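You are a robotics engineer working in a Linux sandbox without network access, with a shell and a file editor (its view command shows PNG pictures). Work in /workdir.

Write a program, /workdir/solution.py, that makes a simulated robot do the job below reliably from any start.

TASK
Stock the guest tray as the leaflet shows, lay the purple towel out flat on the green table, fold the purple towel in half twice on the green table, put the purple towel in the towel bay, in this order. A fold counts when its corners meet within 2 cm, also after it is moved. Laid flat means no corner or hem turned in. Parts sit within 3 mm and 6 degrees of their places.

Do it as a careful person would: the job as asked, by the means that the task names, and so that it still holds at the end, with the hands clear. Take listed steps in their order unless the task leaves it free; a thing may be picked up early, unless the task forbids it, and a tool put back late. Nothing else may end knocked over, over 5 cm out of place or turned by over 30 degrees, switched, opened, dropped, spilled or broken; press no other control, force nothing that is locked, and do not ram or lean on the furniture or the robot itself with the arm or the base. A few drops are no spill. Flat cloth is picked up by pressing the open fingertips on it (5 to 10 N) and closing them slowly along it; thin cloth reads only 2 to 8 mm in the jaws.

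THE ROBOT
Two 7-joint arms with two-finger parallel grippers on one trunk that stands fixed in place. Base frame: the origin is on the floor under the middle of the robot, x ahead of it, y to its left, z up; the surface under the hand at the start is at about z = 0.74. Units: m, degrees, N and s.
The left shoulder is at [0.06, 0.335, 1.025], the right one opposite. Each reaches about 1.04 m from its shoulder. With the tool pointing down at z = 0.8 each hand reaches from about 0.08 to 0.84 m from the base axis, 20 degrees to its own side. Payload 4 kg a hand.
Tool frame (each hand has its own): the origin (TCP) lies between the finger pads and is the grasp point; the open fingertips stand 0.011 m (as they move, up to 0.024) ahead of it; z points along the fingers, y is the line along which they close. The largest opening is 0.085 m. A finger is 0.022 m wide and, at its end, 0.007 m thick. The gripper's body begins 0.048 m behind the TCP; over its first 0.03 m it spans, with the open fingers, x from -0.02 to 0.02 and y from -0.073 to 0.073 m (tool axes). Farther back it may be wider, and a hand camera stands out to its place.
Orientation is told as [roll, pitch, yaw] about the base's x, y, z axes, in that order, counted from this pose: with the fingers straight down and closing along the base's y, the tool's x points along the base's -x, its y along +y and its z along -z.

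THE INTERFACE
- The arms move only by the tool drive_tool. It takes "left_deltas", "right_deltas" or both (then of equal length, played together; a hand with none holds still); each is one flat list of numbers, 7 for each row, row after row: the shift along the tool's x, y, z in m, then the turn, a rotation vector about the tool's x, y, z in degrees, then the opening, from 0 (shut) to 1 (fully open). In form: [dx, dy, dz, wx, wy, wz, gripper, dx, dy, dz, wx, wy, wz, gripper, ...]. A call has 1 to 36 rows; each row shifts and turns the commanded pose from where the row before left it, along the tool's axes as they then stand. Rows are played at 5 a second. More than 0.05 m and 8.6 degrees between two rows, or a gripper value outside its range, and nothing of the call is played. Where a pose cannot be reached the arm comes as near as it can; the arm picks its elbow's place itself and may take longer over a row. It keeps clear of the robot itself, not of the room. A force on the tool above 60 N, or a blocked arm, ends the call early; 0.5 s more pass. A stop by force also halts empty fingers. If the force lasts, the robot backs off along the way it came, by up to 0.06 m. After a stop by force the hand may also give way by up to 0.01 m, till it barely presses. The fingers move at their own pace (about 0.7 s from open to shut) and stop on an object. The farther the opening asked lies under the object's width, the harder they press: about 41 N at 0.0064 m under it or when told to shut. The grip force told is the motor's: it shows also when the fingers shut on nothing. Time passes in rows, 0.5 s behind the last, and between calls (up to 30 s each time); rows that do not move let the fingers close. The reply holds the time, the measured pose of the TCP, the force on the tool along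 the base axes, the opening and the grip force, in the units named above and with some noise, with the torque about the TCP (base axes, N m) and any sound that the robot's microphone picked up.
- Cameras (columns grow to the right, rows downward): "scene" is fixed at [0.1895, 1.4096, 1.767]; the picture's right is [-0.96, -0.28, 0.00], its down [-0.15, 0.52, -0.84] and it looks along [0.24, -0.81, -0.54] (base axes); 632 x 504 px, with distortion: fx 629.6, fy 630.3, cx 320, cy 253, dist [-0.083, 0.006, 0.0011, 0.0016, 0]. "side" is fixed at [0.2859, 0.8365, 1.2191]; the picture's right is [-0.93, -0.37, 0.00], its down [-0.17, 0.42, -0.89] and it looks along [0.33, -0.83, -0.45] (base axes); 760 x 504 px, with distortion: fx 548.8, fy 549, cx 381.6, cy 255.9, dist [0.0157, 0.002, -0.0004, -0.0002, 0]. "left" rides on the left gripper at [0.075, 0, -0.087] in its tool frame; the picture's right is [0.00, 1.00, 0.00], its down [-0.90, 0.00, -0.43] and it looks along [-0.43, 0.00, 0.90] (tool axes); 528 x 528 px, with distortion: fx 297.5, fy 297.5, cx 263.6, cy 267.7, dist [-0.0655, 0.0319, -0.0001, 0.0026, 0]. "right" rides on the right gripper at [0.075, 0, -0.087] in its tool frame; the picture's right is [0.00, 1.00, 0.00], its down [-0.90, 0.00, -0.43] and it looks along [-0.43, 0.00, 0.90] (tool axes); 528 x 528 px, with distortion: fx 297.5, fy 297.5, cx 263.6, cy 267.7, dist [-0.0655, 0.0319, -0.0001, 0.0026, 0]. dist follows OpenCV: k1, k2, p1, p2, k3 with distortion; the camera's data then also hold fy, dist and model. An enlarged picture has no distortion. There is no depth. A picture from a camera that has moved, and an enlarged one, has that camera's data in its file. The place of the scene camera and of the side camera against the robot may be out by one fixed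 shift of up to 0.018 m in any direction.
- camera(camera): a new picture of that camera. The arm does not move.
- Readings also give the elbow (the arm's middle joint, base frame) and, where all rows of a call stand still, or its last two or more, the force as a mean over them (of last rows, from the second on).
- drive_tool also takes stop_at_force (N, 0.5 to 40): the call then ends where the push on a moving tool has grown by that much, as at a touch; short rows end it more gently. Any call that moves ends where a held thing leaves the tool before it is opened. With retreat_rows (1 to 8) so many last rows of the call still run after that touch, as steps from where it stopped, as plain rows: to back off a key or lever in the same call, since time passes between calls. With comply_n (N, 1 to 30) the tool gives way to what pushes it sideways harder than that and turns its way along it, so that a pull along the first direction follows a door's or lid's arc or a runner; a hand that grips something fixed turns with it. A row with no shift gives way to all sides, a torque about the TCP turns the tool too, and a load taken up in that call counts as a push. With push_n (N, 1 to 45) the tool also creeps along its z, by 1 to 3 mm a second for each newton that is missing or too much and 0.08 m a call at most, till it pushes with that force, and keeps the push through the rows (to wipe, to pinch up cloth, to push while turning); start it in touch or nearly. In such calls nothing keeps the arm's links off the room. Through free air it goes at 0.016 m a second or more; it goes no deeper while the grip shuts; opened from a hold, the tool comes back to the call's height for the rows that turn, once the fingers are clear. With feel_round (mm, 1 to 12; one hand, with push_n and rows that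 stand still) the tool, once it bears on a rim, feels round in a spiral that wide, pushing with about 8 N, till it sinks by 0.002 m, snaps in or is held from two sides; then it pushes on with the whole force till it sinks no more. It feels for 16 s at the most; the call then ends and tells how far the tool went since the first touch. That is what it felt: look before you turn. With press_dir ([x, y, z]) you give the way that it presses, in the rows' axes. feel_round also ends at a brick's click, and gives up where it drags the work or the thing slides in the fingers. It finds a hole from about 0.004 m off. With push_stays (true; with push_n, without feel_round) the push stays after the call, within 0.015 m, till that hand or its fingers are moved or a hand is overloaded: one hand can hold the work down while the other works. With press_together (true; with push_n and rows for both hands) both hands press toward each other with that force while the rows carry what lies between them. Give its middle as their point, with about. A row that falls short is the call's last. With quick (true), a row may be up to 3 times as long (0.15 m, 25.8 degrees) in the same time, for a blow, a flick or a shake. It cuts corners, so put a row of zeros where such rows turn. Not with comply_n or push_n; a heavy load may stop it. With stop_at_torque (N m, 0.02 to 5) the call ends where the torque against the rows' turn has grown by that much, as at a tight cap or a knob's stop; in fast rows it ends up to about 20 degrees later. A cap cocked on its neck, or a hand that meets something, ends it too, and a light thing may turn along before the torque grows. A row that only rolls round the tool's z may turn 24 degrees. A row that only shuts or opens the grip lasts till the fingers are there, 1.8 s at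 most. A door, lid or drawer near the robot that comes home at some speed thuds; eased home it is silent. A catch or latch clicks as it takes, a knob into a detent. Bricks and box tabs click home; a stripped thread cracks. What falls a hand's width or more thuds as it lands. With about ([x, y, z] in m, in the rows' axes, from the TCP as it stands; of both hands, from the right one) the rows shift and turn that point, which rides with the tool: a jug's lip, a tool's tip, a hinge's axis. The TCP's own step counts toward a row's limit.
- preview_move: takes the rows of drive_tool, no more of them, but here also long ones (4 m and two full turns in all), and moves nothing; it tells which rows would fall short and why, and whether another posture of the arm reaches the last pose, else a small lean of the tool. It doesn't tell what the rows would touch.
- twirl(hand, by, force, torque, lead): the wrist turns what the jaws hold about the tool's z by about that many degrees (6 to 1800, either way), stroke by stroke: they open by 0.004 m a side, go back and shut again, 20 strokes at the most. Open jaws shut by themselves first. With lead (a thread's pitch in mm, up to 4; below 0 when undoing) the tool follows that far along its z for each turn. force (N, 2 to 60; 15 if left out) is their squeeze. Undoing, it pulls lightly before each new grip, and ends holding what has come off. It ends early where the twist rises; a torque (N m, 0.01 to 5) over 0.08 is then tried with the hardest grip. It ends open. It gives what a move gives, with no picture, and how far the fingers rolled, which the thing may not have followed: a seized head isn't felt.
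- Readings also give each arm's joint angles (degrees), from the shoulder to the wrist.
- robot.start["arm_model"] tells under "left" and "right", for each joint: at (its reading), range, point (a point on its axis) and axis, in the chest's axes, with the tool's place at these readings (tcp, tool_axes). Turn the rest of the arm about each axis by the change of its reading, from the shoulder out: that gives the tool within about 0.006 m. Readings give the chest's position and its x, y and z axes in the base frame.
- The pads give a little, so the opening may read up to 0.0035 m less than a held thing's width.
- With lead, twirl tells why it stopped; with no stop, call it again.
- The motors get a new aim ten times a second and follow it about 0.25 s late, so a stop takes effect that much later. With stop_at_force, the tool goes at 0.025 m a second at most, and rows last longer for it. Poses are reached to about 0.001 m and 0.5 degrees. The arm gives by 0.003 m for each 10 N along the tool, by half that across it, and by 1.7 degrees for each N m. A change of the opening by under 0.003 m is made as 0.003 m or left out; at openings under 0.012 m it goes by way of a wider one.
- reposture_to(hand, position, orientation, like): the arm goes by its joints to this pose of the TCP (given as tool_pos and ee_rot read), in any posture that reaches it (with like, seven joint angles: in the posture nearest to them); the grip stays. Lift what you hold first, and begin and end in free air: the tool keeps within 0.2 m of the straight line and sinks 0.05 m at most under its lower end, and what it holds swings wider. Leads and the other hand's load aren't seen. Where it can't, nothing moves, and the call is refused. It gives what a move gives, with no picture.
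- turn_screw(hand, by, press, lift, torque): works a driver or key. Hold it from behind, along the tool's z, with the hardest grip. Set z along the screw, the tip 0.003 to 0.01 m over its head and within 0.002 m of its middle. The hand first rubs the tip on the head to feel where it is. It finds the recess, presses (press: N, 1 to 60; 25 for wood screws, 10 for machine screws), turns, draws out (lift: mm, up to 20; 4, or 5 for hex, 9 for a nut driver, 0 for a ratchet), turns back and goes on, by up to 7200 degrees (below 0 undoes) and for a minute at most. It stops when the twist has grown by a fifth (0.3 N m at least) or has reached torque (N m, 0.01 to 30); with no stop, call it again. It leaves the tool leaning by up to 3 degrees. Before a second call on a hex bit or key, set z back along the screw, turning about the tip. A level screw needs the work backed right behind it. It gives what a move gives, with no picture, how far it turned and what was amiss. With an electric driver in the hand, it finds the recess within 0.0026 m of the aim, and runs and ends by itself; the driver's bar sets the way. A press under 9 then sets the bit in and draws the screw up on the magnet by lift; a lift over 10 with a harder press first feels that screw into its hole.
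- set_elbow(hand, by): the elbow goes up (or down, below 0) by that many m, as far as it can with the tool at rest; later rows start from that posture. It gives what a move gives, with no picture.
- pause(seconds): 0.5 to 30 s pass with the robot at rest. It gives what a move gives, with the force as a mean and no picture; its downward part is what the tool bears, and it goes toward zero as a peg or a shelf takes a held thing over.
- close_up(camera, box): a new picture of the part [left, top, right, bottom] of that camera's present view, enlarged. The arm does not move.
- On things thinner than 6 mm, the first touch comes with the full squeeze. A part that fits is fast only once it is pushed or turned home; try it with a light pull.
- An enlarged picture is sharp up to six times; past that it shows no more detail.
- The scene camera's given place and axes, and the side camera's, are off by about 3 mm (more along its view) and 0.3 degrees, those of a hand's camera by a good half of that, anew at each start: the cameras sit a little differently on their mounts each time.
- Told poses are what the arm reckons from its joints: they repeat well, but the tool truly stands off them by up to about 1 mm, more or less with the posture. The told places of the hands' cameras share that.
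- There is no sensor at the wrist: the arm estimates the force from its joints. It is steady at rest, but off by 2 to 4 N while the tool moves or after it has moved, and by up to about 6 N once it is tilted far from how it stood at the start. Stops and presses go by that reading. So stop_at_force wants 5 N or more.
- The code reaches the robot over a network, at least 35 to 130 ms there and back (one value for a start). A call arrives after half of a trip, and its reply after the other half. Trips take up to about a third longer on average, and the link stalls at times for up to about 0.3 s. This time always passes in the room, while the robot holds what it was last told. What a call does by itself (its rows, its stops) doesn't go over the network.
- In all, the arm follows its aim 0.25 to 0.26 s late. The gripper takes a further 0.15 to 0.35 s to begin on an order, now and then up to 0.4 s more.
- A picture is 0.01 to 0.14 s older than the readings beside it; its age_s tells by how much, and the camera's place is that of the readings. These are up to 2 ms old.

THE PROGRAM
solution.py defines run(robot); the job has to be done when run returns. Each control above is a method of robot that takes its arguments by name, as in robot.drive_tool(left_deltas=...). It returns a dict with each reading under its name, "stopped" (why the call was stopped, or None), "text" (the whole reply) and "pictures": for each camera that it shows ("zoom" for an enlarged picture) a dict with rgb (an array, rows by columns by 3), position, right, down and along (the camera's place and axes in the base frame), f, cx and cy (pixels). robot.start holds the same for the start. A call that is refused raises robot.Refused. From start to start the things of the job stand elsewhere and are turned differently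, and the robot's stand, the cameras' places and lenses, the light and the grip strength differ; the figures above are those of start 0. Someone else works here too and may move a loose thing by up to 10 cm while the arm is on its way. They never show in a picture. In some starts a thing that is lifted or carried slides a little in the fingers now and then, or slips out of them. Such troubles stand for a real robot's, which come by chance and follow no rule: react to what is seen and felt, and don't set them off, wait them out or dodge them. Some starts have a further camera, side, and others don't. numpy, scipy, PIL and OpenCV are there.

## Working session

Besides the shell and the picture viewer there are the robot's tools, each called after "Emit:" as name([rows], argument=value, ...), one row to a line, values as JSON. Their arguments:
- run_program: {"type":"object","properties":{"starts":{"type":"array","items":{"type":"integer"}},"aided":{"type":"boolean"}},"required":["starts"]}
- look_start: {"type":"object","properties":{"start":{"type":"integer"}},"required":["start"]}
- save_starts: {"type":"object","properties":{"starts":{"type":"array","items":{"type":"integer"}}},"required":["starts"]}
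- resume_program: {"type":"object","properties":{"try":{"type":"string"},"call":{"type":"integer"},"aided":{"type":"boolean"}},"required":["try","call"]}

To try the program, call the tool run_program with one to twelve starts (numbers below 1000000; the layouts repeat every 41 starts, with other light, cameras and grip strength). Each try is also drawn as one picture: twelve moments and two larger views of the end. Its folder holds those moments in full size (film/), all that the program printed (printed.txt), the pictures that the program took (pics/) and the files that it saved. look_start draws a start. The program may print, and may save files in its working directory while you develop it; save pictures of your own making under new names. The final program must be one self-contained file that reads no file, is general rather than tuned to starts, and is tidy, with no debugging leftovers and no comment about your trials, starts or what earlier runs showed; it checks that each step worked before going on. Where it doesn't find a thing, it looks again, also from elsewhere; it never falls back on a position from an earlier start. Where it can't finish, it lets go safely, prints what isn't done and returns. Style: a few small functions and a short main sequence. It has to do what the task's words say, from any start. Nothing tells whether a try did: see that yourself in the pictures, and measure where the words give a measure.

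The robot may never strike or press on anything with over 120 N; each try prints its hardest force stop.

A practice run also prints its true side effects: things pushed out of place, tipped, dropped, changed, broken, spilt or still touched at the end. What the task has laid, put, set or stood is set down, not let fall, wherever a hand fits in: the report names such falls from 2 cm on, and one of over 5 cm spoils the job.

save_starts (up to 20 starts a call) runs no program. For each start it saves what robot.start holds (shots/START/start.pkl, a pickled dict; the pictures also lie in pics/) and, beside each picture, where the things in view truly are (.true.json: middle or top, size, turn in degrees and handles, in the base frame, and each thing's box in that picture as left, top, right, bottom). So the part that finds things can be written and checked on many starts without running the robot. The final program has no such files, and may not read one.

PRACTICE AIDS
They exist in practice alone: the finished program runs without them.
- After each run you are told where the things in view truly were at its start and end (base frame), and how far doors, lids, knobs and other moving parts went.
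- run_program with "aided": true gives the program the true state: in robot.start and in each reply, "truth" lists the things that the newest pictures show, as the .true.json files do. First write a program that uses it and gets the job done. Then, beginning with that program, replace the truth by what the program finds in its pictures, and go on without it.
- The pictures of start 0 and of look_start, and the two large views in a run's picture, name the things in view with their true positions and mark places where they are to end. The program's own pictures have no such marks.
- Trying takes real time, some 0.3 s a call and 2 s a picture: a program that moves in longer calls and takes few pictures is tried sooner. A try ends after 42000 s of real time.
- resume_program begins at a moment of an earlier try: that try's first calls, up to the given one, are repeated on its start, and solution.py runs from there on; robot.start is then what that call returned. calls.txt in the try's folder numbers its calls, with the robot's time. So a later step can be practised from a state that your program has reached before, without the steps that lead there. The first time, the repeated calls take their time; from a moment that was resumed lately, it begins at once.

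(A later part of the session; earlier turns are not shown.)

```bash
cd /workdir && cat src/g_parts.py src/y_dev.py src/z_main.py; cat dev/lib.py dev/kv.py
```

```text
# ---------------------------------------------------------------- stocking the tray

NUDGES = np.array([(0, 0, 0), (0, 0, 0), (1, 0, 0), (-1, 0, 0), (0, 1, 0), (0, -1, 0)]) * 0.0009


def tilt_of(frame):
    return angle_between(frame[:3, 2], Z)


def tidied(part, frame):
    """A fitted pose made exact where the part plainly stands or lies level."""
    middle = place(frame, part.shape.middle)
    rotation = frame[:3, :3]
    if not part.shape.symmetry:
        rotation = turn(swing(Z, rotation[:, 2])) if tilt_of(frame) < 60 else turn(Z, heading(rotation[:, 2])) @ turn(Y, tilt_of(frame))
    if tilt_of(frame) < 3:
        rotation = turn(swing(rotation[:, 2], Z)) @ rotation
    return pose(middle, rotation) @ pose(-part.shape.middle)


def close_look(scene, hand, part):
    """Fit the part from near by. One that stands on the table or board is fitted as just that."""
    views, shape = [scene.look(hand)], part.shape.bare()
    score, frame = match(shape, [part.frame], views, 0.012, LOOSE, scene.others(part))
    note('close', part.name, round(score, 2), show(frame))  #dev
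    if tilt_of(frame) < 20:
        floor = TABLE + (BOARD.size[2] if scene.on_board(frame[:3, 3]) else 0)
        level = resting(shape, turn(swing(frame[:3, 2], Z)) @ frame[:3, :3], place(frame, shape.middle), floor)
        level_score, level = match(shape, [level], views, 0.008, (5, 5, 0.1, 0.1, 0.1, 10))
        note('  level', round(level_score, 2), show(level), truly(scene, part, level))  #dev
        score, frame = (level_score, level) if level_score > score - 0.06 else (score, frame)
    keep(views[0], part.name + '_close', [(part.shape, frame)])  #dev
    if score < 0.5:
        raise Trouble(f'the {part.name} is no longer where it was')
    part.frame = tidied(part, frame)


def pick(scene, part, plan, replan):
    """Hover over the part, look again, take hold of it and queue the lift."""
    hand = plan.hand
    for _ in range(3):
        hover = backed(part.frame @ plan.grip)
        travel(scene, hand, hover, min(plan.width + PICK_ROOM, JAWS)).arrive()
        close_look(scene, hand, part)
        if not np.isfinite(Planner(scene, part).cost(hand, part.frame @ plan.grip, plan.width, PICK_ROOM)):
            plan = replan()
        if plan is None or plan.hand is not hand:
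            raise Trouble(f'the {part.name} lies otherwise than it seemed')
        error = inverse(hover) @ backed(part.frame @ plan.grip)
        if np.linalg.norm(error[:3, 3]) < 0.03 and np.linalg.norm(rotvec(error[:3, :3])) < 25:
            break
    grasp = part.frame @ plan.grip
    hand.go(backed(grasp, BACK_OFF - 0.015), min(plan.width + PICK_ROOM, JAWS), 0.015).play()
    if hand.go(grasp, stride=0.005).play(stop_at_force=10):
        raise Trouble(f'the fingers met something over the {part.name}')
    hand.go(grasp).grip(plan.width - (0.0045 if part.shape is BOX else 0.0028))
    note('grip', part.name, plan.width, hand.reading('width'), hand.reading('grip_force'), rel(hand.measured(), grasp, grasp[:3, :3]), hand.reading('joint angles'))  #dev
    if abs(hand.reading('width') - plan.width) > 0.004 or hand.reading('grip_force') < 5:
        raise Trouble(f'the fingers missed the {part.name}')
    error = inverse(hand.aim) @ grasp  # the jaws make up for the rest of the arm's error
    hand.load, hand.held = part, pose(error[:3, 3] * (1, 0, 1), turn(Y, rotvec(error[:3, :3])[1])) @ inverse(plan.grip)
    part.seated = False
    hand.shift(0.024 * (part.frame[:3, 2] if tilt_of(part.frame) < 20 else Z), stride=0.012)
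    return plan


def look_in_hand(hand, view):
    """Find how the held part sits in the jaws: at the height where it was, unless it has clearly slid."""
    tool, shape = hand.aim, hand.load.shape.bare()
    axes, expected = tool[:3, :3], tool @ hand.held
    score, frame = match(shape, [expected], [view], 0.002, (2, 0.6, 0.05, 0.4, 0.4, 0.3), axes=axes)
    slid = [moved(tool @ pose(rotation=turn(Y, angle)) @ hand.held, -Z * drop)
            for angle in range(-15, 16, 5) for drop in (0, 0.004, 0.008, 0.012)]
    slid_score, slid_frame = match(shape, slid, [view], 0.006, (4, 0.6, 3, 0.5, 4, 0.5), axes=axes)
    note('in hand', hand.load.name, round(score, 2), rel(frame, expected, axes), '| slid', round(slid_score, 2), rel(slid_frame, expected, axes))  #dev
    note('   exp', truly(None, hand.load, expected), 'fit', truly(None, hand.load, frame)[9:27], 'slid', truly(None, hand.load, slid_frame)[9:27])  #dev
    if slid_score > score + 0.08 + 0.008 * angle_between(slid_frame[:3, 2], frame[:3, 2]):
        note('SLID')  #dev
        score, frame = slid_score, slid_frame
    if score > 0.35:
        hand.held = inverse(tool) @ frame
    hand.load.frame = tool @ hand.held


def lower(hand, goal, force=7):
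    """Go down until the held part bears on something; tells how far above the goal it ended."""
    hand.go(moved(goal, -0.008 * Z), stride=0.002).play(stop_at_force=force)
    return hand.aim[2, 3] - goal[2, 3]


def release(hand):
    """Open the jaws a little and queue the way back."""
    hand.load.frame = hand.aim @ hand.held
    hand.load = None
    hand.grip(hand.reading('width') + PUT_ROOM)
    hand.go(backed(hand.aim), stride=0.022)


def set_down(scene, hand, goal):
    """Carry the held part to a pose on the table and leave it there."""
    part = hand.load
    travel(scene, hand, moved(goal @ inverse(hand.held), 0.022 * Z)).play()
    view = scene.look(hand)
    keep(view, part.name + '_relay', [(part.shape, hand.aim @ hand.held)])  #dev
    look_in_hand(hand, view)
    tool = goal @ inverse(hand.held)
    hand.go(moved(tool, 0.008 * Z), stride=0.007).play()
    above = lower(hand, tool)
    note('set down', round(above * 1000, 1), hand.reading('force'))  #dev
    if above > 0.01:
        raise Trouble(f'something is in the way of the {part.name}')
    release(hand)
    part.frame = goal


def sight_seat(scene, hand):
    """Fit the held part and the tray in one picture, so that they share the camera's errors."""
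    view, part = scene.look(hand), hand.load
    look_in_hand(hand, view)
    rest = view.without(other for other in scene.parts if other.seated or other is part)
    score, frame = match(TRAY, [scene.tray.frame], [rest], 0.01, (5, 5, 0.5, 0.1, 0.1, 2))
    keep(view, part.name + '_seat', [(part.shape, part.frame), (TRAY, frame)])  #dev
    if score < LIKELY:
        raise Trouble('the tray is no longer where it was')
    hole = np.array([*part.seat[:2], TRAY_TOP]) / 1000
    seen = view.on_level(view.project(place(frame, hole)), TABLE + hole[2])
    old = scene.seat(part)  #dev
    scene.tray.frame = pose(seen, turn(Z, heading(frame[:3, 0]))) @ pose(-hole)
    note('tray', round(score, 2), show(frame), 'seat moved', rel(scene.seat(part), old, hand.aim[:3, :3]), 'part off', rel(part.frame, scene.seat(part), hand.aim[:3, :3])[:18])  #dev


def seat(scene, hand, spin):
    """Lower the held part into its seat in small steps; where it catches on the rim, look and try again."""
    part = hand.load

    def over(height, nudge=(0, 0, 0)):
        foot = moved(scene.seat(part) @ spin, Z * (part.depth + height) + flat(hand.aim[:3, :3] @ nudge))
        return foot @ inverse(hand.held)

    travel(scene, hand, over(0.018)).arrive()
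    sight_seat(scene, hand)
    for nudge in NUDGES:
        hand.go(over(0.008), stride=0.006).play()
        sight_seat(scene, hand)
        for height in (0.005, 0.003):
            hand.go(over(height, nudge)).play()
            note('   step', rel(hand.aim @ hand.held, over(height, nudge) @ hand.held, hand.aim[:3, :3]))  #dev
        home = over(-part.depth, nudge)
        above = lower(hand.go(over(0.0015, nudge)), home)
        note('lowered', part.name, round(above * 1000, 1), rel(hand.aim @ hand.held, home @ hand.held, hand.aim[:3, :3]), hand.reading('force'), hand.reading('joint angles'))  #dev
        if 0.0015 < above < 0.7 * part.depth:
            above = lower(hand, home, 11)
            note('  again', round(above * 1000, 1))  #dev
        if above < 0.45 * part.depth:
            if part.shape in (BOX, BLUE_BOTTLE, PINK_BOTTLE, CUP): keep(scene.look(hand), part.name + '_home', [(part.shape, hand.aim @ hand.held), (TRAY, scene.tray.frame)])  #dev
            return release(hand)
        keep(scene.look(hand), part.name + '_rim', [(part.shape, hand.aim @ hand.held), (TRAY, scene.tray.frame)])  #dev
        if above > 0.7 * part.depth:
            hand.held = inverse(hand.aim) @ moved(hand.aim @ hand.held, Z * (part.depth - above))
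        hand.shift(Z * max(0.004, part.depth - above), stride=0.004)
    raise Trouble(f'the {part.name} would not go into its seat')


def check_seated(scene, view, part):
    """Note whether the view shows the part in its seat, and not perched on the rim."""
    home = pose(scene.seat(part)[:3, 3], part.frame[:3, :3])
    shape, slack = part.shape.bare(above=part.depth), (2, 2, 0.3, 1, 1, 3)
    score, frame = match(shape, [home], [view], 0.004, slack)
    perched = match(shape, [moved(home, Z * part.depth)], [view], 0.008, slack)[0]
    note('check', part.name, round(score, 2), 'perched', round(perched, 2), rel(frame, home, np.eye(3)), truly(scene, part, frame))  #dev
    keep(view, part.name + '_check', [(part.shape, frame)])  #dev
    part.seated = score > max(LIKELY, perched - 0.05) and distance(place(frame, shape.middle), place(home, shape.middle)) < 0.005
    part.frame = home if part.seated else part.frame


def park(scene, hand):
    travel(scene, hand, scene.lookout(hand, LOOKOUTS[-1][hand.side < 0]), JAWS).arrive()


def stock(scene, part):
    """Bring one part to its seat: by way of the relay spot, unless the right hand can take it as it stands."""
    left, right = scene.arms.hands
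    scene.update(part, [scene.look(left)])
    for _ in range(4):
        if part.lost:
            raise Trouble(f'the {part.name} is not to be seen')
        part.frame = tidied(part, part.frame)
        planner = Planner(scene, part)
        plan = planner.to_seat(part.frame) if tilt_of(part.frame) < 1 and part.frame[1, 3] < 0.12 else None
        if plan:
            break
        plan = planner.to_relay() or planner.to_turn_over()
        if plan is None:
            raise Trouble(f'neither hand can get at the {part.name}')
        note('relay', part.name, plan.hand.name, round(plan.cost, 2), show(plan.goal), 'grip', show(plan.grip))  #dev
        if plan.hand is left and min(plan.goal[1, 3], part.frame[1, 3]) - right.aim[1, 3] < 0.33:
            park(scene, right)
        plan = pick(scene, part, plan, lambda: Planner(scene, part).to_relay())
        set_down(scene, plan.hand, plan.goal)
        if plan.hand is left:
            park(scene, left)
    else:
        raise Trouble(f'the {part.name} could not be stood up')
    note('seat', part.name, round(plan.cost, 2), 'grip', show(plan.grip))  #dev
    plan = pick(scene, part, plan, lambda: Planner(scene, part).to_seat(part.frame))
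    seat(scene, right, pose(rotation=scene.seat(part)[:3, :3].T @ plan.goal[:3, :3]))
    right.play()
    check_seated(scene, scene.look(right), part)
    if not part.seated:
        raise Trouble(f'the {part.name} does not sit in its place')
import time, pickle  #dev
DEV = {'n': 0, 't0': time.time(), 'scene': None, 'last': {}}  #dev
def show(T):  #dev
    return '%s yaw %.1f tilt %.1f' % (np.round(T[:3, 3] * 1000, 1), heading(T[:3, 0]), angle_between(T[:3, 2], Z))  #dev
def note(*a):  #dev
    s = DEV['scene']  #dev
    if s: print('[%d %.0f %.0f]' % (DEV['n'], s.arms.latest['clock'], time.time() - DEV['t0']), *a, file=open('log.txt', 'a'), flush=True)  #dev
def watch(scene):  #dev
    DEV['scene'] = scene; call = scene.arms.call  #dev
    def spy(control, **k):  #dev
        DEV['n'] += 1; r = call(control, **k)  #dev
        if control == 'camera': DEV['shot'] = r['pictures'][k['camera']]  #dev
        for t in r.get('truth') or []:  #dev
            if 'centre' in t:  #dev
                old = DEV['last'].setdefault(t['name'], []); held = [h.load.name for h in scene.arms.hands if h.load]  #dev
                if old and min(distance(o, t['centre']) for o in old) > 0.01 and not held and DEV['n'] > 3 and 'towel' not in t['name']: note('TRUTH moved', t['name'], t['centre'], t.get('yaw'), t.get('tilt'))  #dev
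                old.append(t['centre'])  #dev
        DEV['truth'] = r.get('truth') or DEV.get('truth')  #dev
        return r  #dev
    scene.arms.call = spy  #dev
def truly(scene, part, frame):  #dev
    m = place(frame, part.shape.middle); ts = [t for t in DEV.get('truth') or [] if 'centre' in t and 'size' in t and abs(t['size'][0] - part.shape.size[0]) < 0.0016 and abs(t['size'][2] - part.shape.size[2]) < 0.002]  #dev
    if not ts: return ''  #dev
    t = min(ts, key=lambda t: distance(m, t['centre'])); return 'TRUE err %s yaw %s tilt %s z %s' % (np.round((m - t['centre']) * 1000, 1), t['yaw'], t['tilt'], t['centre'][2])  #dev
def keep(view, name, items):  #dev
    s = DEV['scene']  #dev
    pickle.dump(dict(truth=DEV.get('truth'), widths={h.name: h.reading('width') for h in s.arms.hands}, rgb=np.uint8(np.clip(view.rgb * 200, 0, 255)), position=view.position, matrix=view.matrix, free=np.packbits(view.free), items=[([k for k, v in globals().items() if v is a][0], b) for a, b in items], held={h.name: h.held for h in s.arms.hands}, tools={h.name: h.measured() for h in s.arms.hands}), open('v%03d_%s.pkl' % (DEV['n'], name.replace(' ', '')), 'wb'))  #dev
def rel(F, E, axes):  #dev
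    return '%s r%s' % (np.round((F[:3, 3] - E[:3, 3]) @ axes * 1000, 1), np.round(rotvec(F[:3, :3] @ E[:3, :3].T) @ axes, 1))  #dev
def dump(scene):  #dev
    pickle.dump(dict(latest={k: v for k, v in scene.arms.latest.items() if k != 'pictures'}, things=[(t.name, t.frame, t.lost, getattr(t, 'seated', None)) for t in [scene.tray, scene.board, scene.leaflet, *scene.parts]], holders=[t.frame for t in scene.holders], maps=[np.packbits(m > 0) for m in (scene.table, scene.bare, scene.towel)], mounts={h.name: m for h, m in scene.mounts.items()}, balances={h.name: m for h, m in scene.balances.items()}), open('s%03d.pkl' % DEV['n'], 'wb'))  #dev

# ---------------------------------------------------------------- the job

def recover(scene):
    """Put down what is held, lift both hands clear and look at everything afresh."""
    for hand in scene.arms.hands:
        hand.resume()
    for hand in scene.arms.hands:
        if hand.load and hand.reading('grip_force') > 5 and hand.reading('width') > hand.opening + 0.001:
            hand.shift(0.03 * Z).play()
            spot = next(relay_spots(scene, hand.load))
            set_down(scene, hand, pose(spot, turn(Z, heading((hand.aim @ hand.held)[:3, 0]))))
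        else:
            if hand.load:
                hand.load.frame, hand.load.lost, hand.load = None, True, None
            hand.grip(hand.reading('width') + PUT_ROOM)
            hand.go(within_reach(hand, backed(hand.aim, 0.05 if hand.aim[2, 3] < 1 else 0)), stride=0.02)
        hand.play()
    views = []
    for spots in LOOKOUTS:
        for hand, spot in zip(scene.arms.hands, spots):
            travel(scene, hand, scene.lookout(hand, spot), JAWS)
        scene.arms.play()
        views += [scene.look(hand) for hand in scene.arms.hands]
    scene.survey(views)


def persist(scene, step, *arguments):
    """Do a step; after trouble, recover and try it again."""
    for attempt in range(4):
        try:
            if attempt:
                recover(scene)
            return step(scene, *arguments)
        except Trouble as trouble:
            print(f'Trouble: {trouble}')
            note('Trouble:', trouble); dump(scene)  #dev
    raise Trouble('too many attempts')


def run(robot):
    scene = Scene(Arms(robot))
    watch(scene)  #dev
    try:
        scene.settle_in()
        dump(scene)  #dev
        for part in scene.parts:
            persist(scene, stock, part)
    except Trouble as trouble:
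        print(f'Not done: {trouble}')
    note('end')  #dev
import sys,glob,types
sys.path.insert(0,'/workdir/dev')
from common import load,truth,sheet,label
import pickle, time
exec(''.join(open(f).read() for f in sorted(glob.glob('/workdir/src/*.py'))))
np.set_printoptions(precision=4,suppress=True,linewidth=200)
def draw(view,items,scale=2,crop=None,im=None):
    im=cv2.resize(np.uint8(np.clip(view.rgb,0,1)*255),None,fx=scale,fy=scale,interpolation=cv2.INTER_CUBIC)
    for shape,frame in items:
        p,n,r=outline(shape,frame,view)
        for (u,v),s in zip(view.project(p),view.sees(p)):
            if abs(u)<2000 and abs(v)<2000: cv2.circle(im,(int(round((u+.5)*scale-.5)),int(round((v+.5)*scale-.5))),1 if scale>2 else 0,(255,0,0) if s else (0,0,255),-1)
    if crop is not None:
        c,h=crop; u,v=(view.project(c)*scale).astype(int); h=int(h*scale)
        im=cv2.copyMakeBorder(im,h,h,h,h,cv2.BORDER_CONSTANT); u=np.clip(u,0,im.shape[1]-2*h); v=np.clip(v,0,im.shape[0]-2*h); im=im[v:v+2*h,u:u+2*h]
    return im
def balance(v,g=None):
    g=np.float32((0.6,0.75,0.66)/v.table_colour()) if g is None else g
    v.rgb=v.rgb*g; return g
def show(T): 
    return '%s yaw %.2f tilt %.2f'%(np.round(T[:3,3]*1000,2),heading(T[:3,0]),angle_between(T[:3,2],Z))
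def toolof(d,h): return pose(d[h+'_tool_pos'],Rotation.from_euler('xyz',d[h+'_ee_rot'],degrees=True).as_matrix()@DOWN)
def survey_views(s,run='013'):
    P=pickle.load(open(f'runs/{run}_start{s}/survey.pkl','rb')); d=load(s); V={}
    for h in('left','right'):
        shots=[(d['pictures'][h],toolof(d,h),JAWS)]+[(p,p['tool'],p['width']) for p in P if p['hand']==h]
        m=camera_mount(shots); g=(0.6,0.75,0.66)/np.median([View(*x,m).table_colour() for x in shots],0)
        V[h]=[View(*x,m,g) for x in shots]; V[h+'m']=m
    return V
NAMES={'green rinsing cup':CUP,'green cup lid':LID,'toothbrush box':BOX,'white soap dish':DISH,'yellow soap bar':SOAP,'shampoo bottle':BLUE_BOTTLE,'body wash bottle':PINK_BOTTLE,'guest tray':TRAY,'leaflet':LEAFLET}
class FakeRobot:
    class Refused(Exception): pass
def loadscene(f):
    d=pickle.load(open(f,'rb')); r=FakeRobot(); r.start=d['latest']; sc=Scene(Arms(r))
    for t,(n,F,lost,seated) in zip([sc.tray,sc.board,sc.leaflet,*sc.parts],d['things']):
        t.frame,t.lost=F,lost
        if seated is not None: t.seated=seated
    sc.holders=[Thing('holder',HOLDER,F) for F in d['holders']]
    N=GRID.shape[0]*GRID.shape[1]; sc.table,sc.bare,sc.towel=[np.unpackbits(m)[:N].reshape(GRID.shape[:2])>0 for m in d['maps']]; sc.table=np.uint8(sc.table)
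    sc.mounts={h:d['mounts'][h.name] for h in sc.arms.hands}; sc.balances={h:d['balances'][h.name] for h in sc.arms.hands}
    return sc
# contact sheet of kept views: python3 dev/kv.py out.png scale file...
import sys; exec(open('/workdir/dev/lib.py').read())
def kept(f):
    d=pickle.load(open(f,'rb')); v=View.__new__(View)
    v.rgb=np.float32(d['rgb'])/200; v.position=d['position']; v.matrix=d['matrix']; h,w=v.rgb.shape[:2]
    v.free=np.unpackbits(d['free'])[:h*w].reshape(h,w)
    return v,[(globals()[n],T) for n,T in d['items']],d
if __name__=='__main__':
    out=sys.argv[1]; sc=float(sys.argv[2]); ims=[]
    for f in sys.argv[3:]:
        v,items,d=kept(f); im=draw(v,items,sc); cv2.putText(im,f.split('/',1)[1][:40],(4,14),0,0.45,(255,255,0),1); ims.append(im)
    n=min(len(ims),int(1700//ims[0].shape[1]))
    while len(ims)%n: ims.append(ims[0]*0)
    cv2.imwrite(out,np.vstack([np.hstack(ims[i:i+n]) for i in range(0,len(ims),n)])[...,::-1])
```

```bash
cd /workdir && head -60 runs/016_start3/log.txt; ls runs/016_start3
```

```text
[11 11 30] update tray 0.81 [ 573.1 -542.7  739.6] yaw -110.5 tilt 0.1
[11 11 31] update board 0.69 [467.8 199.2 739.4] yaw 90.1 tilt 0.1
[11 11 31] update cup 0.84 [502.5 253.8 746.9] yaw -2.4 tilt 1.3
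[11 11 31] update lid 0.77 [305.2 268.8 746. ] yaw -2.4 tilt 9.0
[11 11 32] update toothbrush box 0.82 [589.1 214.2 746.6] yaw 87.9 tilt 0.2
[11 11 32] update toothbrush box 0.81 [588.1 274.5 746.4] yaw 90.1 tilt 0.4
[11 11 33] update soap dish 0.79 [300.8  94.5 743.3] yaw 0.9 tilt 5.3
[11 11 33] update soap 0.91 [434.1 153.4 747.2] yaw 90.1 tilt 2.3
[11 11 34] update shampoo 0.78 [584.6 139.2 747.2] yaw 2.8 tilt 0.1
[11 11 34] update body wash 0.78 [514.5 138.8 747.9] yaw -3.3 tilt 0.2
[12 11 45] update cup 0.88 [520.6 240.  748.2] yaw -0.6 tilt 17.6
[12 11 46] relay cup left 0.24 [ 324. -120.  740.] yaw 0.0 tilt 0.0 grip [ 0.   0.  70.4] yaw -45.0 tilt 180.0
[14 21 55] close cup 0.91 [507.5 255.8 746.6] yaw 0.3 tilt 2.1
[14 21 55]   level 0.91 [505.2 254.8 747. ] yaw -0.5 tilt 0.0 TRUE err [ 0.2 -0.2  0.5] yaw -90.0 tilt 0 z 0.784
[16 26 67] close cup 0.77 [504.3 254.3 745.3] yaw 3.2 tilt 0.9
[16 26 67]   level 0.76 [504.8 254.9 747. ] yaw 5.0 tilt 0.0 TRUE err [-0.2 -0.1  0.5] yaw -90.0 tilt 0 z 0.784
[19 32 79] grip cup 0.056 0.0559 16.3 [ 0.2 -0.2 -0.1] r[-0.  -0.1  0. ] [7.3, 35.9, -3.2, 103.6, 3.0, 40.4, 137.8]
[21 36 94] in hand cup 0.77 [-0.2  0.2 -0. ] r[-0.   0.1  0. ] | slid 0.77 [-0.3  0.2  1. ] r[-0.   0.5 -0. ]
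[21 36 94]    exp TRUE err [-0.6 -0.9 -0.2] yaw -90.0 tilt 0 z 0.8 fit [-0.5 -0.6 -0.2] y slid [-0.2 -0.5 -1.2] y
[23 39 104] set down 0.0 [-1.4, -0.3, 2.4]
[25 44 114] seat cup 0.58 grip [ 0.   0.  70.4] yaw 135.0 tilt 180.0
[27 48 123] close cup 0.71 [ 324.9 -120.3  738.5] yaw 1.1 tilt 0.2
[27 48 123]   level 0.69 [ 324.7 -119.6  740. ] yaw -0.2 tilt 0.0 TRUE err [ 0.7 -0.6  0.5] yaw -90.0 tilt 0 z 0.777
[30 53 134] grip cup 0.056 0.0541 3.4 [-0.1  0.2  0.5] r[-0.   0.  -0.2] [24.7, 28.9, -18.0, 124.7, 18.1, 28.8, 78.6]
[30 53 134] Trouble: the fingers missed the cup
[43 64 161] update tray 0.88 [ 572.3 -545.5  739.1] yaw -109.1 tilt 0.0
[43 64 161] update board 0.69 [467.9 199.1 739. ] yaw 90.1 tilt 0.2
[43 64 162] update cup 0.72 [ 322.8 -112.5  739.2] yaw -2.6 tilt 5.8
[43 64 162] update lid 0.76 [305.3 268.6 746.3] yaw -3.7 tilt 10.1
[43 64 162] update toothbrush box 0.81 [587.8 214.3 746.7] yaw 89.9 tilt 0.5
[43 64 163] update toothbrush box 0.8 [588.3 274.3 746.4] yaw 88.3 tilt 0.3
[43 64 163] update soap dish 0.8 [299.8  94.2 741.8] yaw 0.7 tilt 1.8
[43 64 163] update soap 0.91 [434.3 154.6 748.2] yaw 90.3 tilt 2.2
[43 64 164] update shampoo 0.78 [584.4 139.3 747.2] yaw 2.3 tilt 0.2
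[43 64 164] update body wash 0.8 [515.1 139.5 747.6] yaw -4.6 tilt 0.7
[44 64 171] relay cup left 0.14 [ 324. -120.  740.] yaw 0.0 tilt 0.0 grip [ 0.   0.  70.4] yaw -75.0 tilt 180.0
[46 71 179] close cup 0.76 [ 323.8 -118.2  737.8] yaw -2.9 tilt 0.4
[46 71 179]   level 0.74 [ 324.6 -119.1  740. ] yaw -2.0 tilt 0.0 TRUE err [-0.4 -0.1  0.5] yaw -90.0 tilt 0 z 0.777
[49 76 190] grip cup 0.056 0.0541 3.0 [-0.1  0.3  0.3] r[-0.1 -0.   0.2] [69.3, 43.8, 16.7, 89.5, -15.4, 49.0, 28.3]
[49 76 190] Trouble: the fingers missed the cup
[62 88 218] update tray 0.88 [ 572.6 -545.4  739. ] yaw -109.1 tilt 0.1
[62 88 218] update board 0.69 [468.1 199.  738.6] yaw 90.1 tilt 0.3
[62 88 218] update cup 0.72 [ 322.3 -112.5  739.5] yaw -1.2 tilt 6.1
[62 88 219] update lid 0.76 [305.1 268.3 745.1] yaw -4.5 tilt 7.6
[62 88 219] update toothbrush box 0.82 [588.9 214.1 747. ] yaw 90.8 tilt 0.2
[62 88 219] update toothbrush box 0.81 [588.8 274.2 747.3] yaw 88.6 tilt 0.2
[62 88 220] update soap dish 0.78 [300.5  93.8 741.7] yaw 0.4 tilt 1.7
[62 88 220] update soap 0.9 [434.6 155.2 749. ] yaw 90.6 tilt 4.8
[62 88 220] update shampoo 0.77 [584.3 138.8 747.5] yaw 2.6 tilt 0.3
[62 88 221] update body wash 0.77 [514.5 139.  748.2] yaw 3.9 tilt 0.2
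[63 88 227] relay cup left 0.15 [324. -80. 740.] yaw 0.0 tilt 0.0 grip [ 0.   0.  70.4] yaw -75.0 tilt 180.0
[65 95 235] close cup 0.76 [ 324.1 -118.4  737.8] yaw 0.2 tilt 0.2
[65 95 235]   level 0.73 [ 324.5 -119.2  740. ] yaw 0.7 tilt 0.0 TRUE err [-0.5 -0.2  0.5] yaw -90.0 tilt 0 z 0.777
[68 100 253] grip cup 0.056 0.0541 4.0 [-0.4 -0.4  0.3] r[-0.2  0.  -0.2] [68.7, 43.8, 15.8, 89.4, -14.6, 49.0, 27.3]
[68 100 253] Trouble: the fingers missed the cup
[81 112 313] update tray 0.88 [ 572.5 -545.5  739.1] yaw -109.1 tilt 0.1
[81 112 314] update board 0.7 [467.9 199.3 738.9] yaw 90.0 tilt 0.4
[81 112 314] update cup 0.72 [ 323.2 -111.9  738.5] yaw -2.4 tilt 5.8
[81 112 314] update lid 0.76 [305.5 268.8 746.5] yaw -6.5 tilt 10.4
[81 112 314] update toothbrush box 0.81 [587.5 214.5 747. ] yaw 90.0 tilt 0.5
calls.txt
film
film.png
log.txt
pics
printed.txt
s011.pkl
s030.pkl
s049.pkl
s068.pkl
s087.pkl
solution.py
v014_cup_close.pkl
v016_cup_close.pkl
v021_cup_relay.pkl
v027_cup_close.pkl
v046_cup_close.pkl
v065_cup_close.pkl
v084_cup_close.pkl
```

```bash
cd /workdir && grep -h "grip cup" runs/016_*/log.txt | cut -c1-100; echo; grep -h "\] grip " runs/016_*/log.txt | grep -v cup | cut -c1-70
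```

```text
[17 26 76] grip cup 0.056 0.0547 19.0 [ 0.2 -0.1  0.2] r[-0.1 -0.3  0.4] [-2.3, 21.6, -11.1, 137.8, 
[28 48 131] grip cup 0.056 0.0547 19.1 [-0.  -0.1 -0.4] r[-0.  -0.4 -0.1] [59.3, 32.3, 24.0, 117.1, 
[17 28 77] grip cup 0.056 0.0557 18.8 [-0.3 -0.3  0.3] r[ 0.1 -0.  -0.2] [21.7, 28.1, 10.0, 121.2, -
[28 53 136] grip cup 0.056 0.0557 18.0 [-0.5 -0.  -0.2] r[ 0.  -0.  -0.4] [32.1, 36.7, 12.4, 104.5, 
[17 28 79] grip cup 0.056 0.0559 18.6 [ 0.1 -0.6  0.1] r[-0.3 -0.3 -0. ] [4.3, 35.9, 3.1, 103.4, -2.
[28 53 141] grip cup 0.056 0.0544 4.2 [-0.2 -0.6 -0.7] r[-0.2 -0.2 -0. ] [53.6, 56.4, 26.6, 63.5, -2
[48 84 212] grip cup 0.056 0.054 3.8 [-0.2 -0.1  0.3] r[0.1 0.3 0.1] [29.6, 43.5, 3.8, 88.6, -3.9, 4
[67 107 299] grip cup 0.056 0.054 4.6 [-0.2 -0.2  0.1] r[-0.2 -0.3  0.1] [28.0, 43.8, 0.8, 87.9, -0.
[86 131 414] grip cup 0.056 0.0559 18.3 [ 0.1 -0.4  0.4] r[-0.  -0.  -0.1] [28.8, 43.6, 2.4, 88.3, -
[97 153 514] grip cup 0.056 0.0544 4.5 [-0.2 -0.4 -0.5] r[ 0.2 -0.  -0.2] [50.7, 55.5, 19.4, 63.5, -
[17 25 73] grip cup 0.056 0.0555 19.3 [-0.4 -0.1  0.3] r[ 0.   0.3 -0.2] [3.4, 41.6, 4.4, 91.1, -4.1
[28 50 134] grip cup 0.056 0.0555 19.3 [ 0.6 -0.2 -0.9] r[0.3 0.  0.3] [52.8, 36.3, 13.9, 105.4, -12
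[19 32 79] grip cup 0.056 0.0559 16.3 [ 0.2 -0.2 -0.1] r[-0.  -0.1  0. ] [7.3, 35.9, -3.2, 103.6, 3.
[30 53 134] grip cup 0.056 0.0541 3.4 [-0.1  0.2  0.5] r[-0.   0.  -0.2] [24.7, 28.9, -18.0, 124.7, 
[49 76 190] grip cup 0.056 0.0541 3.0 [-0.1  0.3  0.3] r[-0.1 -0.   0.2] [69.3, 43.8, 16.7, 89.5, -1
[68 100 253] grip cup 0.056 0.0541 4.0 [-0.4 -0.4  0.3] r[-0.2  0.  -0.2] [68.7, 43.8, 15.8, 89.4, -
[87 125 374] grip cup 0.056 0.0541 4.8 [ 0.5 -0.  -0.8] r[ 0.1 -0.  -0.1] [69.1, 43.7, 16.2, 89.4, -
[17 24 59] grip cup 0.056 0.0559 19.0 [-0.2 -0.4  0.5] r[-0.2 -0.   0. ] [1.7, 40.8, 4.3, 92.9, -3.5
[28 49 117] grip cup 0.056 0.0541 3.5 [-0.5  0.1 -0.3] r[-0.1 -0.  -0. ] [53.0, 40.2, 21.0, 98.7, -1
[48 78 187] grip cup 0.056 0.0559 19.5 [ 0.   0.4 -0.3] r[-0.  -0.1 -0.2] [42.6, 42.4, -1.9, 91.0, 1
[59 101 300] grip cup 0.056 0.0541 4.9 [-0.5  0.6 -0.3] r[ 0.2 -0.3  0.4] [50.7, 39.5, 17.1, 99.0, -
[79 129 426] grip cup 0.056 0.0559 19.5 [-0.  -0.  -0.8] r[-0.1  0.3  0.3] [40.6, 42.5, -4.7, 90.8, 
[90 152 527] grip cup 0.056 0.0541 4.6 [-0.6 -0.2 -0.4] r[-0.  -0.3 -0.3] [47.5, 39.2, 12.6, 98.8, -
[110 180 653] grip cup 0.056 0.0559 19.7 [-0.3 -0.2 -0.2] r[ 0.1  0.5 -0. ] [39.0, 42.8, -7.2, 90.6,
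[121 202 752] grip cup 0.056 0.0541 5.0 [-0.1  0.2  0. ] r[ 0.1  0.2 -0.2] [43.9, 39.2, 6.4, 98.3, -
[17 27 79] grip cup 0.056 0.0543 18.4 [-0.5  0.2  0.1] r[-0.2  0.3  0. ] [7.6, 37.1, 1.6, 100.9, -1.
[28 52 138] grip cup 0.056 0.0543 4.6 [-0.1 -0.4 -0.3] r[ 0.2  0.1 -0.1] [58.7, 37.0, 13.7, 104.0, -
[48 85 214] grip cup 0.056 0.0543 4.4 [ 0.6  0.6 -0.7] r[-0.  -0.1 -0. ] [53.1, 36.6, 5.7, 103.9, -5
[68 118 337] grip cup 0.056 0.0543 4.0 [-0.4 -0.2  0.1] r[ 0.2 -0.1  0.2] [46.7, 36.9, -4.0, 103.5, 
[88 150 490] grip cup 0.056 0.054 4.5 [-0.8 -0.7 -0.1] r[0.2 0.1 0.3] [46.2, 37.1, -4.7, 103.2, 4.7,

[45 71 196] grip lid 0.015 0.0151 18.8 [-0.6 -0.6 -0.2] r[ 0.1  0.2 -0
[56 92 266] grip lid 0.015 0.0157 17.4 [ 0.3  0.1 -0.8] r[ 0.4  0.2 -0
[72 116 404] grip toothbrush box 0.018 0.0176 18.7 [-0.1 -0.7 -0.7] r[
[83 138 519] grip toothbrush box 0.024 0.0236 15.4 [ 0.4 -1.  -0.3] r[
[106 166 697] grip toothbrush box 0.018 0.0176 18.9 [-0.2  0.   0.3] r
[118 192 814] grip toothbrush box 0.018 0.018 18.8 [-0.2 -0.   0. ] r[
[141 219 986] grip soap dish 0.05 0.05 18.6 [ 0.1 -0.4 -0. ] r[ 0.   0
[152 241 1073] grip soap dish 0.074 0.074 18.5 [0.  0.2 0. ] r[0.1 0.1
[174 270 1203] grip soap 0.062 0.0619 18.6 [-0.9 -0.3 -0.3] r[0.2 0.  
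[185 293 1289] grip soap 0.062 0.0619 18.0 [-0.3 -0.2 -0.9] r[0.2 0.  
[201 317 1394] grip shampoo 0.03 0.0295 17.9 [ 0.2 -0.   0.5] r[-0.3  
[212 340 1487] grip shampoo 0.03 0.0301 18.0 [ 0.  -0.5  0.3] r[ 0.  -
[229 363 1591] grip body wash 0.03 0.0295 17.6 [ 0.5  0.2 -0.6] r[ 0.2
[240 385 1677] grip body wash 0.03 0.0301 18.2 [-0.3 -0.3  0.3] r[ 0. 
[45 72 198] grip lid 0.015 0.0155 20.7 [0.3 0.3 0.2] r[ 0.3  0.2 -0.2]
[56 93 259] grip lid 0.015 0.0155 16.6 [ 0.  -0.2  0.3] r[-0.2 -0.4 -0
[77 128 420] grip lid 0.015 0.0155 18.3 [-0.1  0.1 -0.7] r[-0.3  0.3  
[93 149 534] grip toothbrush box 0.018 0.0175 15.2 [-0.5  0.  -0.3] r[
[104 172 646] grip toothbrush box 0.024 0.0235 13.5 [-0.4 -0.4  0.3] r
[121 195 772] grip toothbrush box 0.018 0.0175 14.5 [-0.3 -0.5 -0.5] r
[132 220 905] grip toothbrush box 0.018 0.0175 14.8 [ 0.2 -0.9 -0.4] r
[194 293 1260] grip toothbrush box 0.018 0.0175 15.0 [ 0.1 -0.  -0.6] 
[213 327 1434] grip soap dish 0.05 0.0512 19.2 [-0.4 -0.4 -0.2] r[ 0. 
[224 354 1537] grip soap dish 0.074 0.074 18.3 [0.  0.9 0. ] r[ 0.3 -0
[255 398 1725] grip soap dish 0.074 0.074 18.3 [-0.5  0.3 -0.9] r[ 0.2
[265 419 1808] grip soap dish 0.074 0.074 18.7 [ 0.1 -0.   0.1] r[ 0.4
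[281 444 1918] grip soap 0.062 0.0648 19.5 [-0.3  0.3 -0.4] r[-0.2 -0.
[292 470 1990] grip soap 0.062 0.062 18.0 [-0.2  0.  -0.6] r[-0.  0.  
[309 494 2071] grip shampoo 0.03 0.03 17.8 [-0.4  0.5 -0.6] r[ 0. -0. 
[330 525 2155] grip shampoo 0.03 0.03 18.1 [-0.3 -0.  -1. ] r[ 0.5  0.
[341 550 2222] grip shampoo 0.03 0.03 17.2 [-0.6 -0.1  0.3] r[ 0.1 -0.
[362 585 2319] grip shampoo 0.03 0.0295 18.6 [ 0.2 -1.1 -0.5] r[0.5 0.
[372 605 2389] grip shampoo 0.03 0.0295 17.2 [-0.3 -0.2  0.1] r[-0.1 -
[390 635 2502] grip body wash 0.03 0.03 17.6 [ 0.3 -0.5 -0.9] r[ 0.3 -
[410 658 2584] grip body wash 0.03 0.0295 17.4 [-0.2 -0.1 -0.1] r[-0. 
[421 681 2688] grip body wash 0.03 0.0295 17.6 [-0.6 -0.2 -0.1] r[-0.4
[139 232 913] grip lid 0.015 0.0152 18.6 [-0.5  0.5 -0.8] r[0.3 0.1 0.
[150 257 1003] grip lid 0.015 0.0156 18.0 [ 0.1 -0.2  0.2] r[-0.  -0.5
[167 285 1109] grip toothbrush box 0.018 0.0177 19.2 [ 0.1  0.1 -0.1] 
[178 306 1194] grip toothbrush box 0.018 0.0177 18.8 [-0.1  0.5 -0. ] 
[207 342 1357] grip toothbrush box 0.018 0.0177 19.0 [ 0.6  0.  -0.8] 
[218 364 1447] grip toothbrush box 0.024 0.0237 18.5 [-0.1 -0.5 -0. ] 
[235 388 1558] grip soap dish 0.05 0.0499 18.0 [ 0.8 -0.  -0.5] r[ 0.2
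[246 409 1640] grip soap dish 0.074 0.0741 18.4 [ 0.  -1.  -0.6] r[-0.
[262 429 1735] grip soap 0.062 0.0621 18.7 [-0.2 -0.8  0.1] r[0.1 0.4 
[273 450 1812] grip soap 0.062 0.0621 18.6 [-0.3  0.  -1. ] r[-0.   0.
[289 471 1896] grip shampoo 0.03 0.0299 17.3 [ 0.2  0.  -0.2] r[ 0.2  
[300 491 1954] grip shampoo 0.03 0.0299 16.6 [-0.2  0.2 -0.5] r[-0.3  
[317 514 2021] grip body wash 0.03 0.0299 17.1 [-0.6 -0.6  0.3] r[-0.2
[328 534 2078] grip body wash 0.03 0.0299 18.1 [ 0.1  0.6 -0.8] r[ 0.1
```

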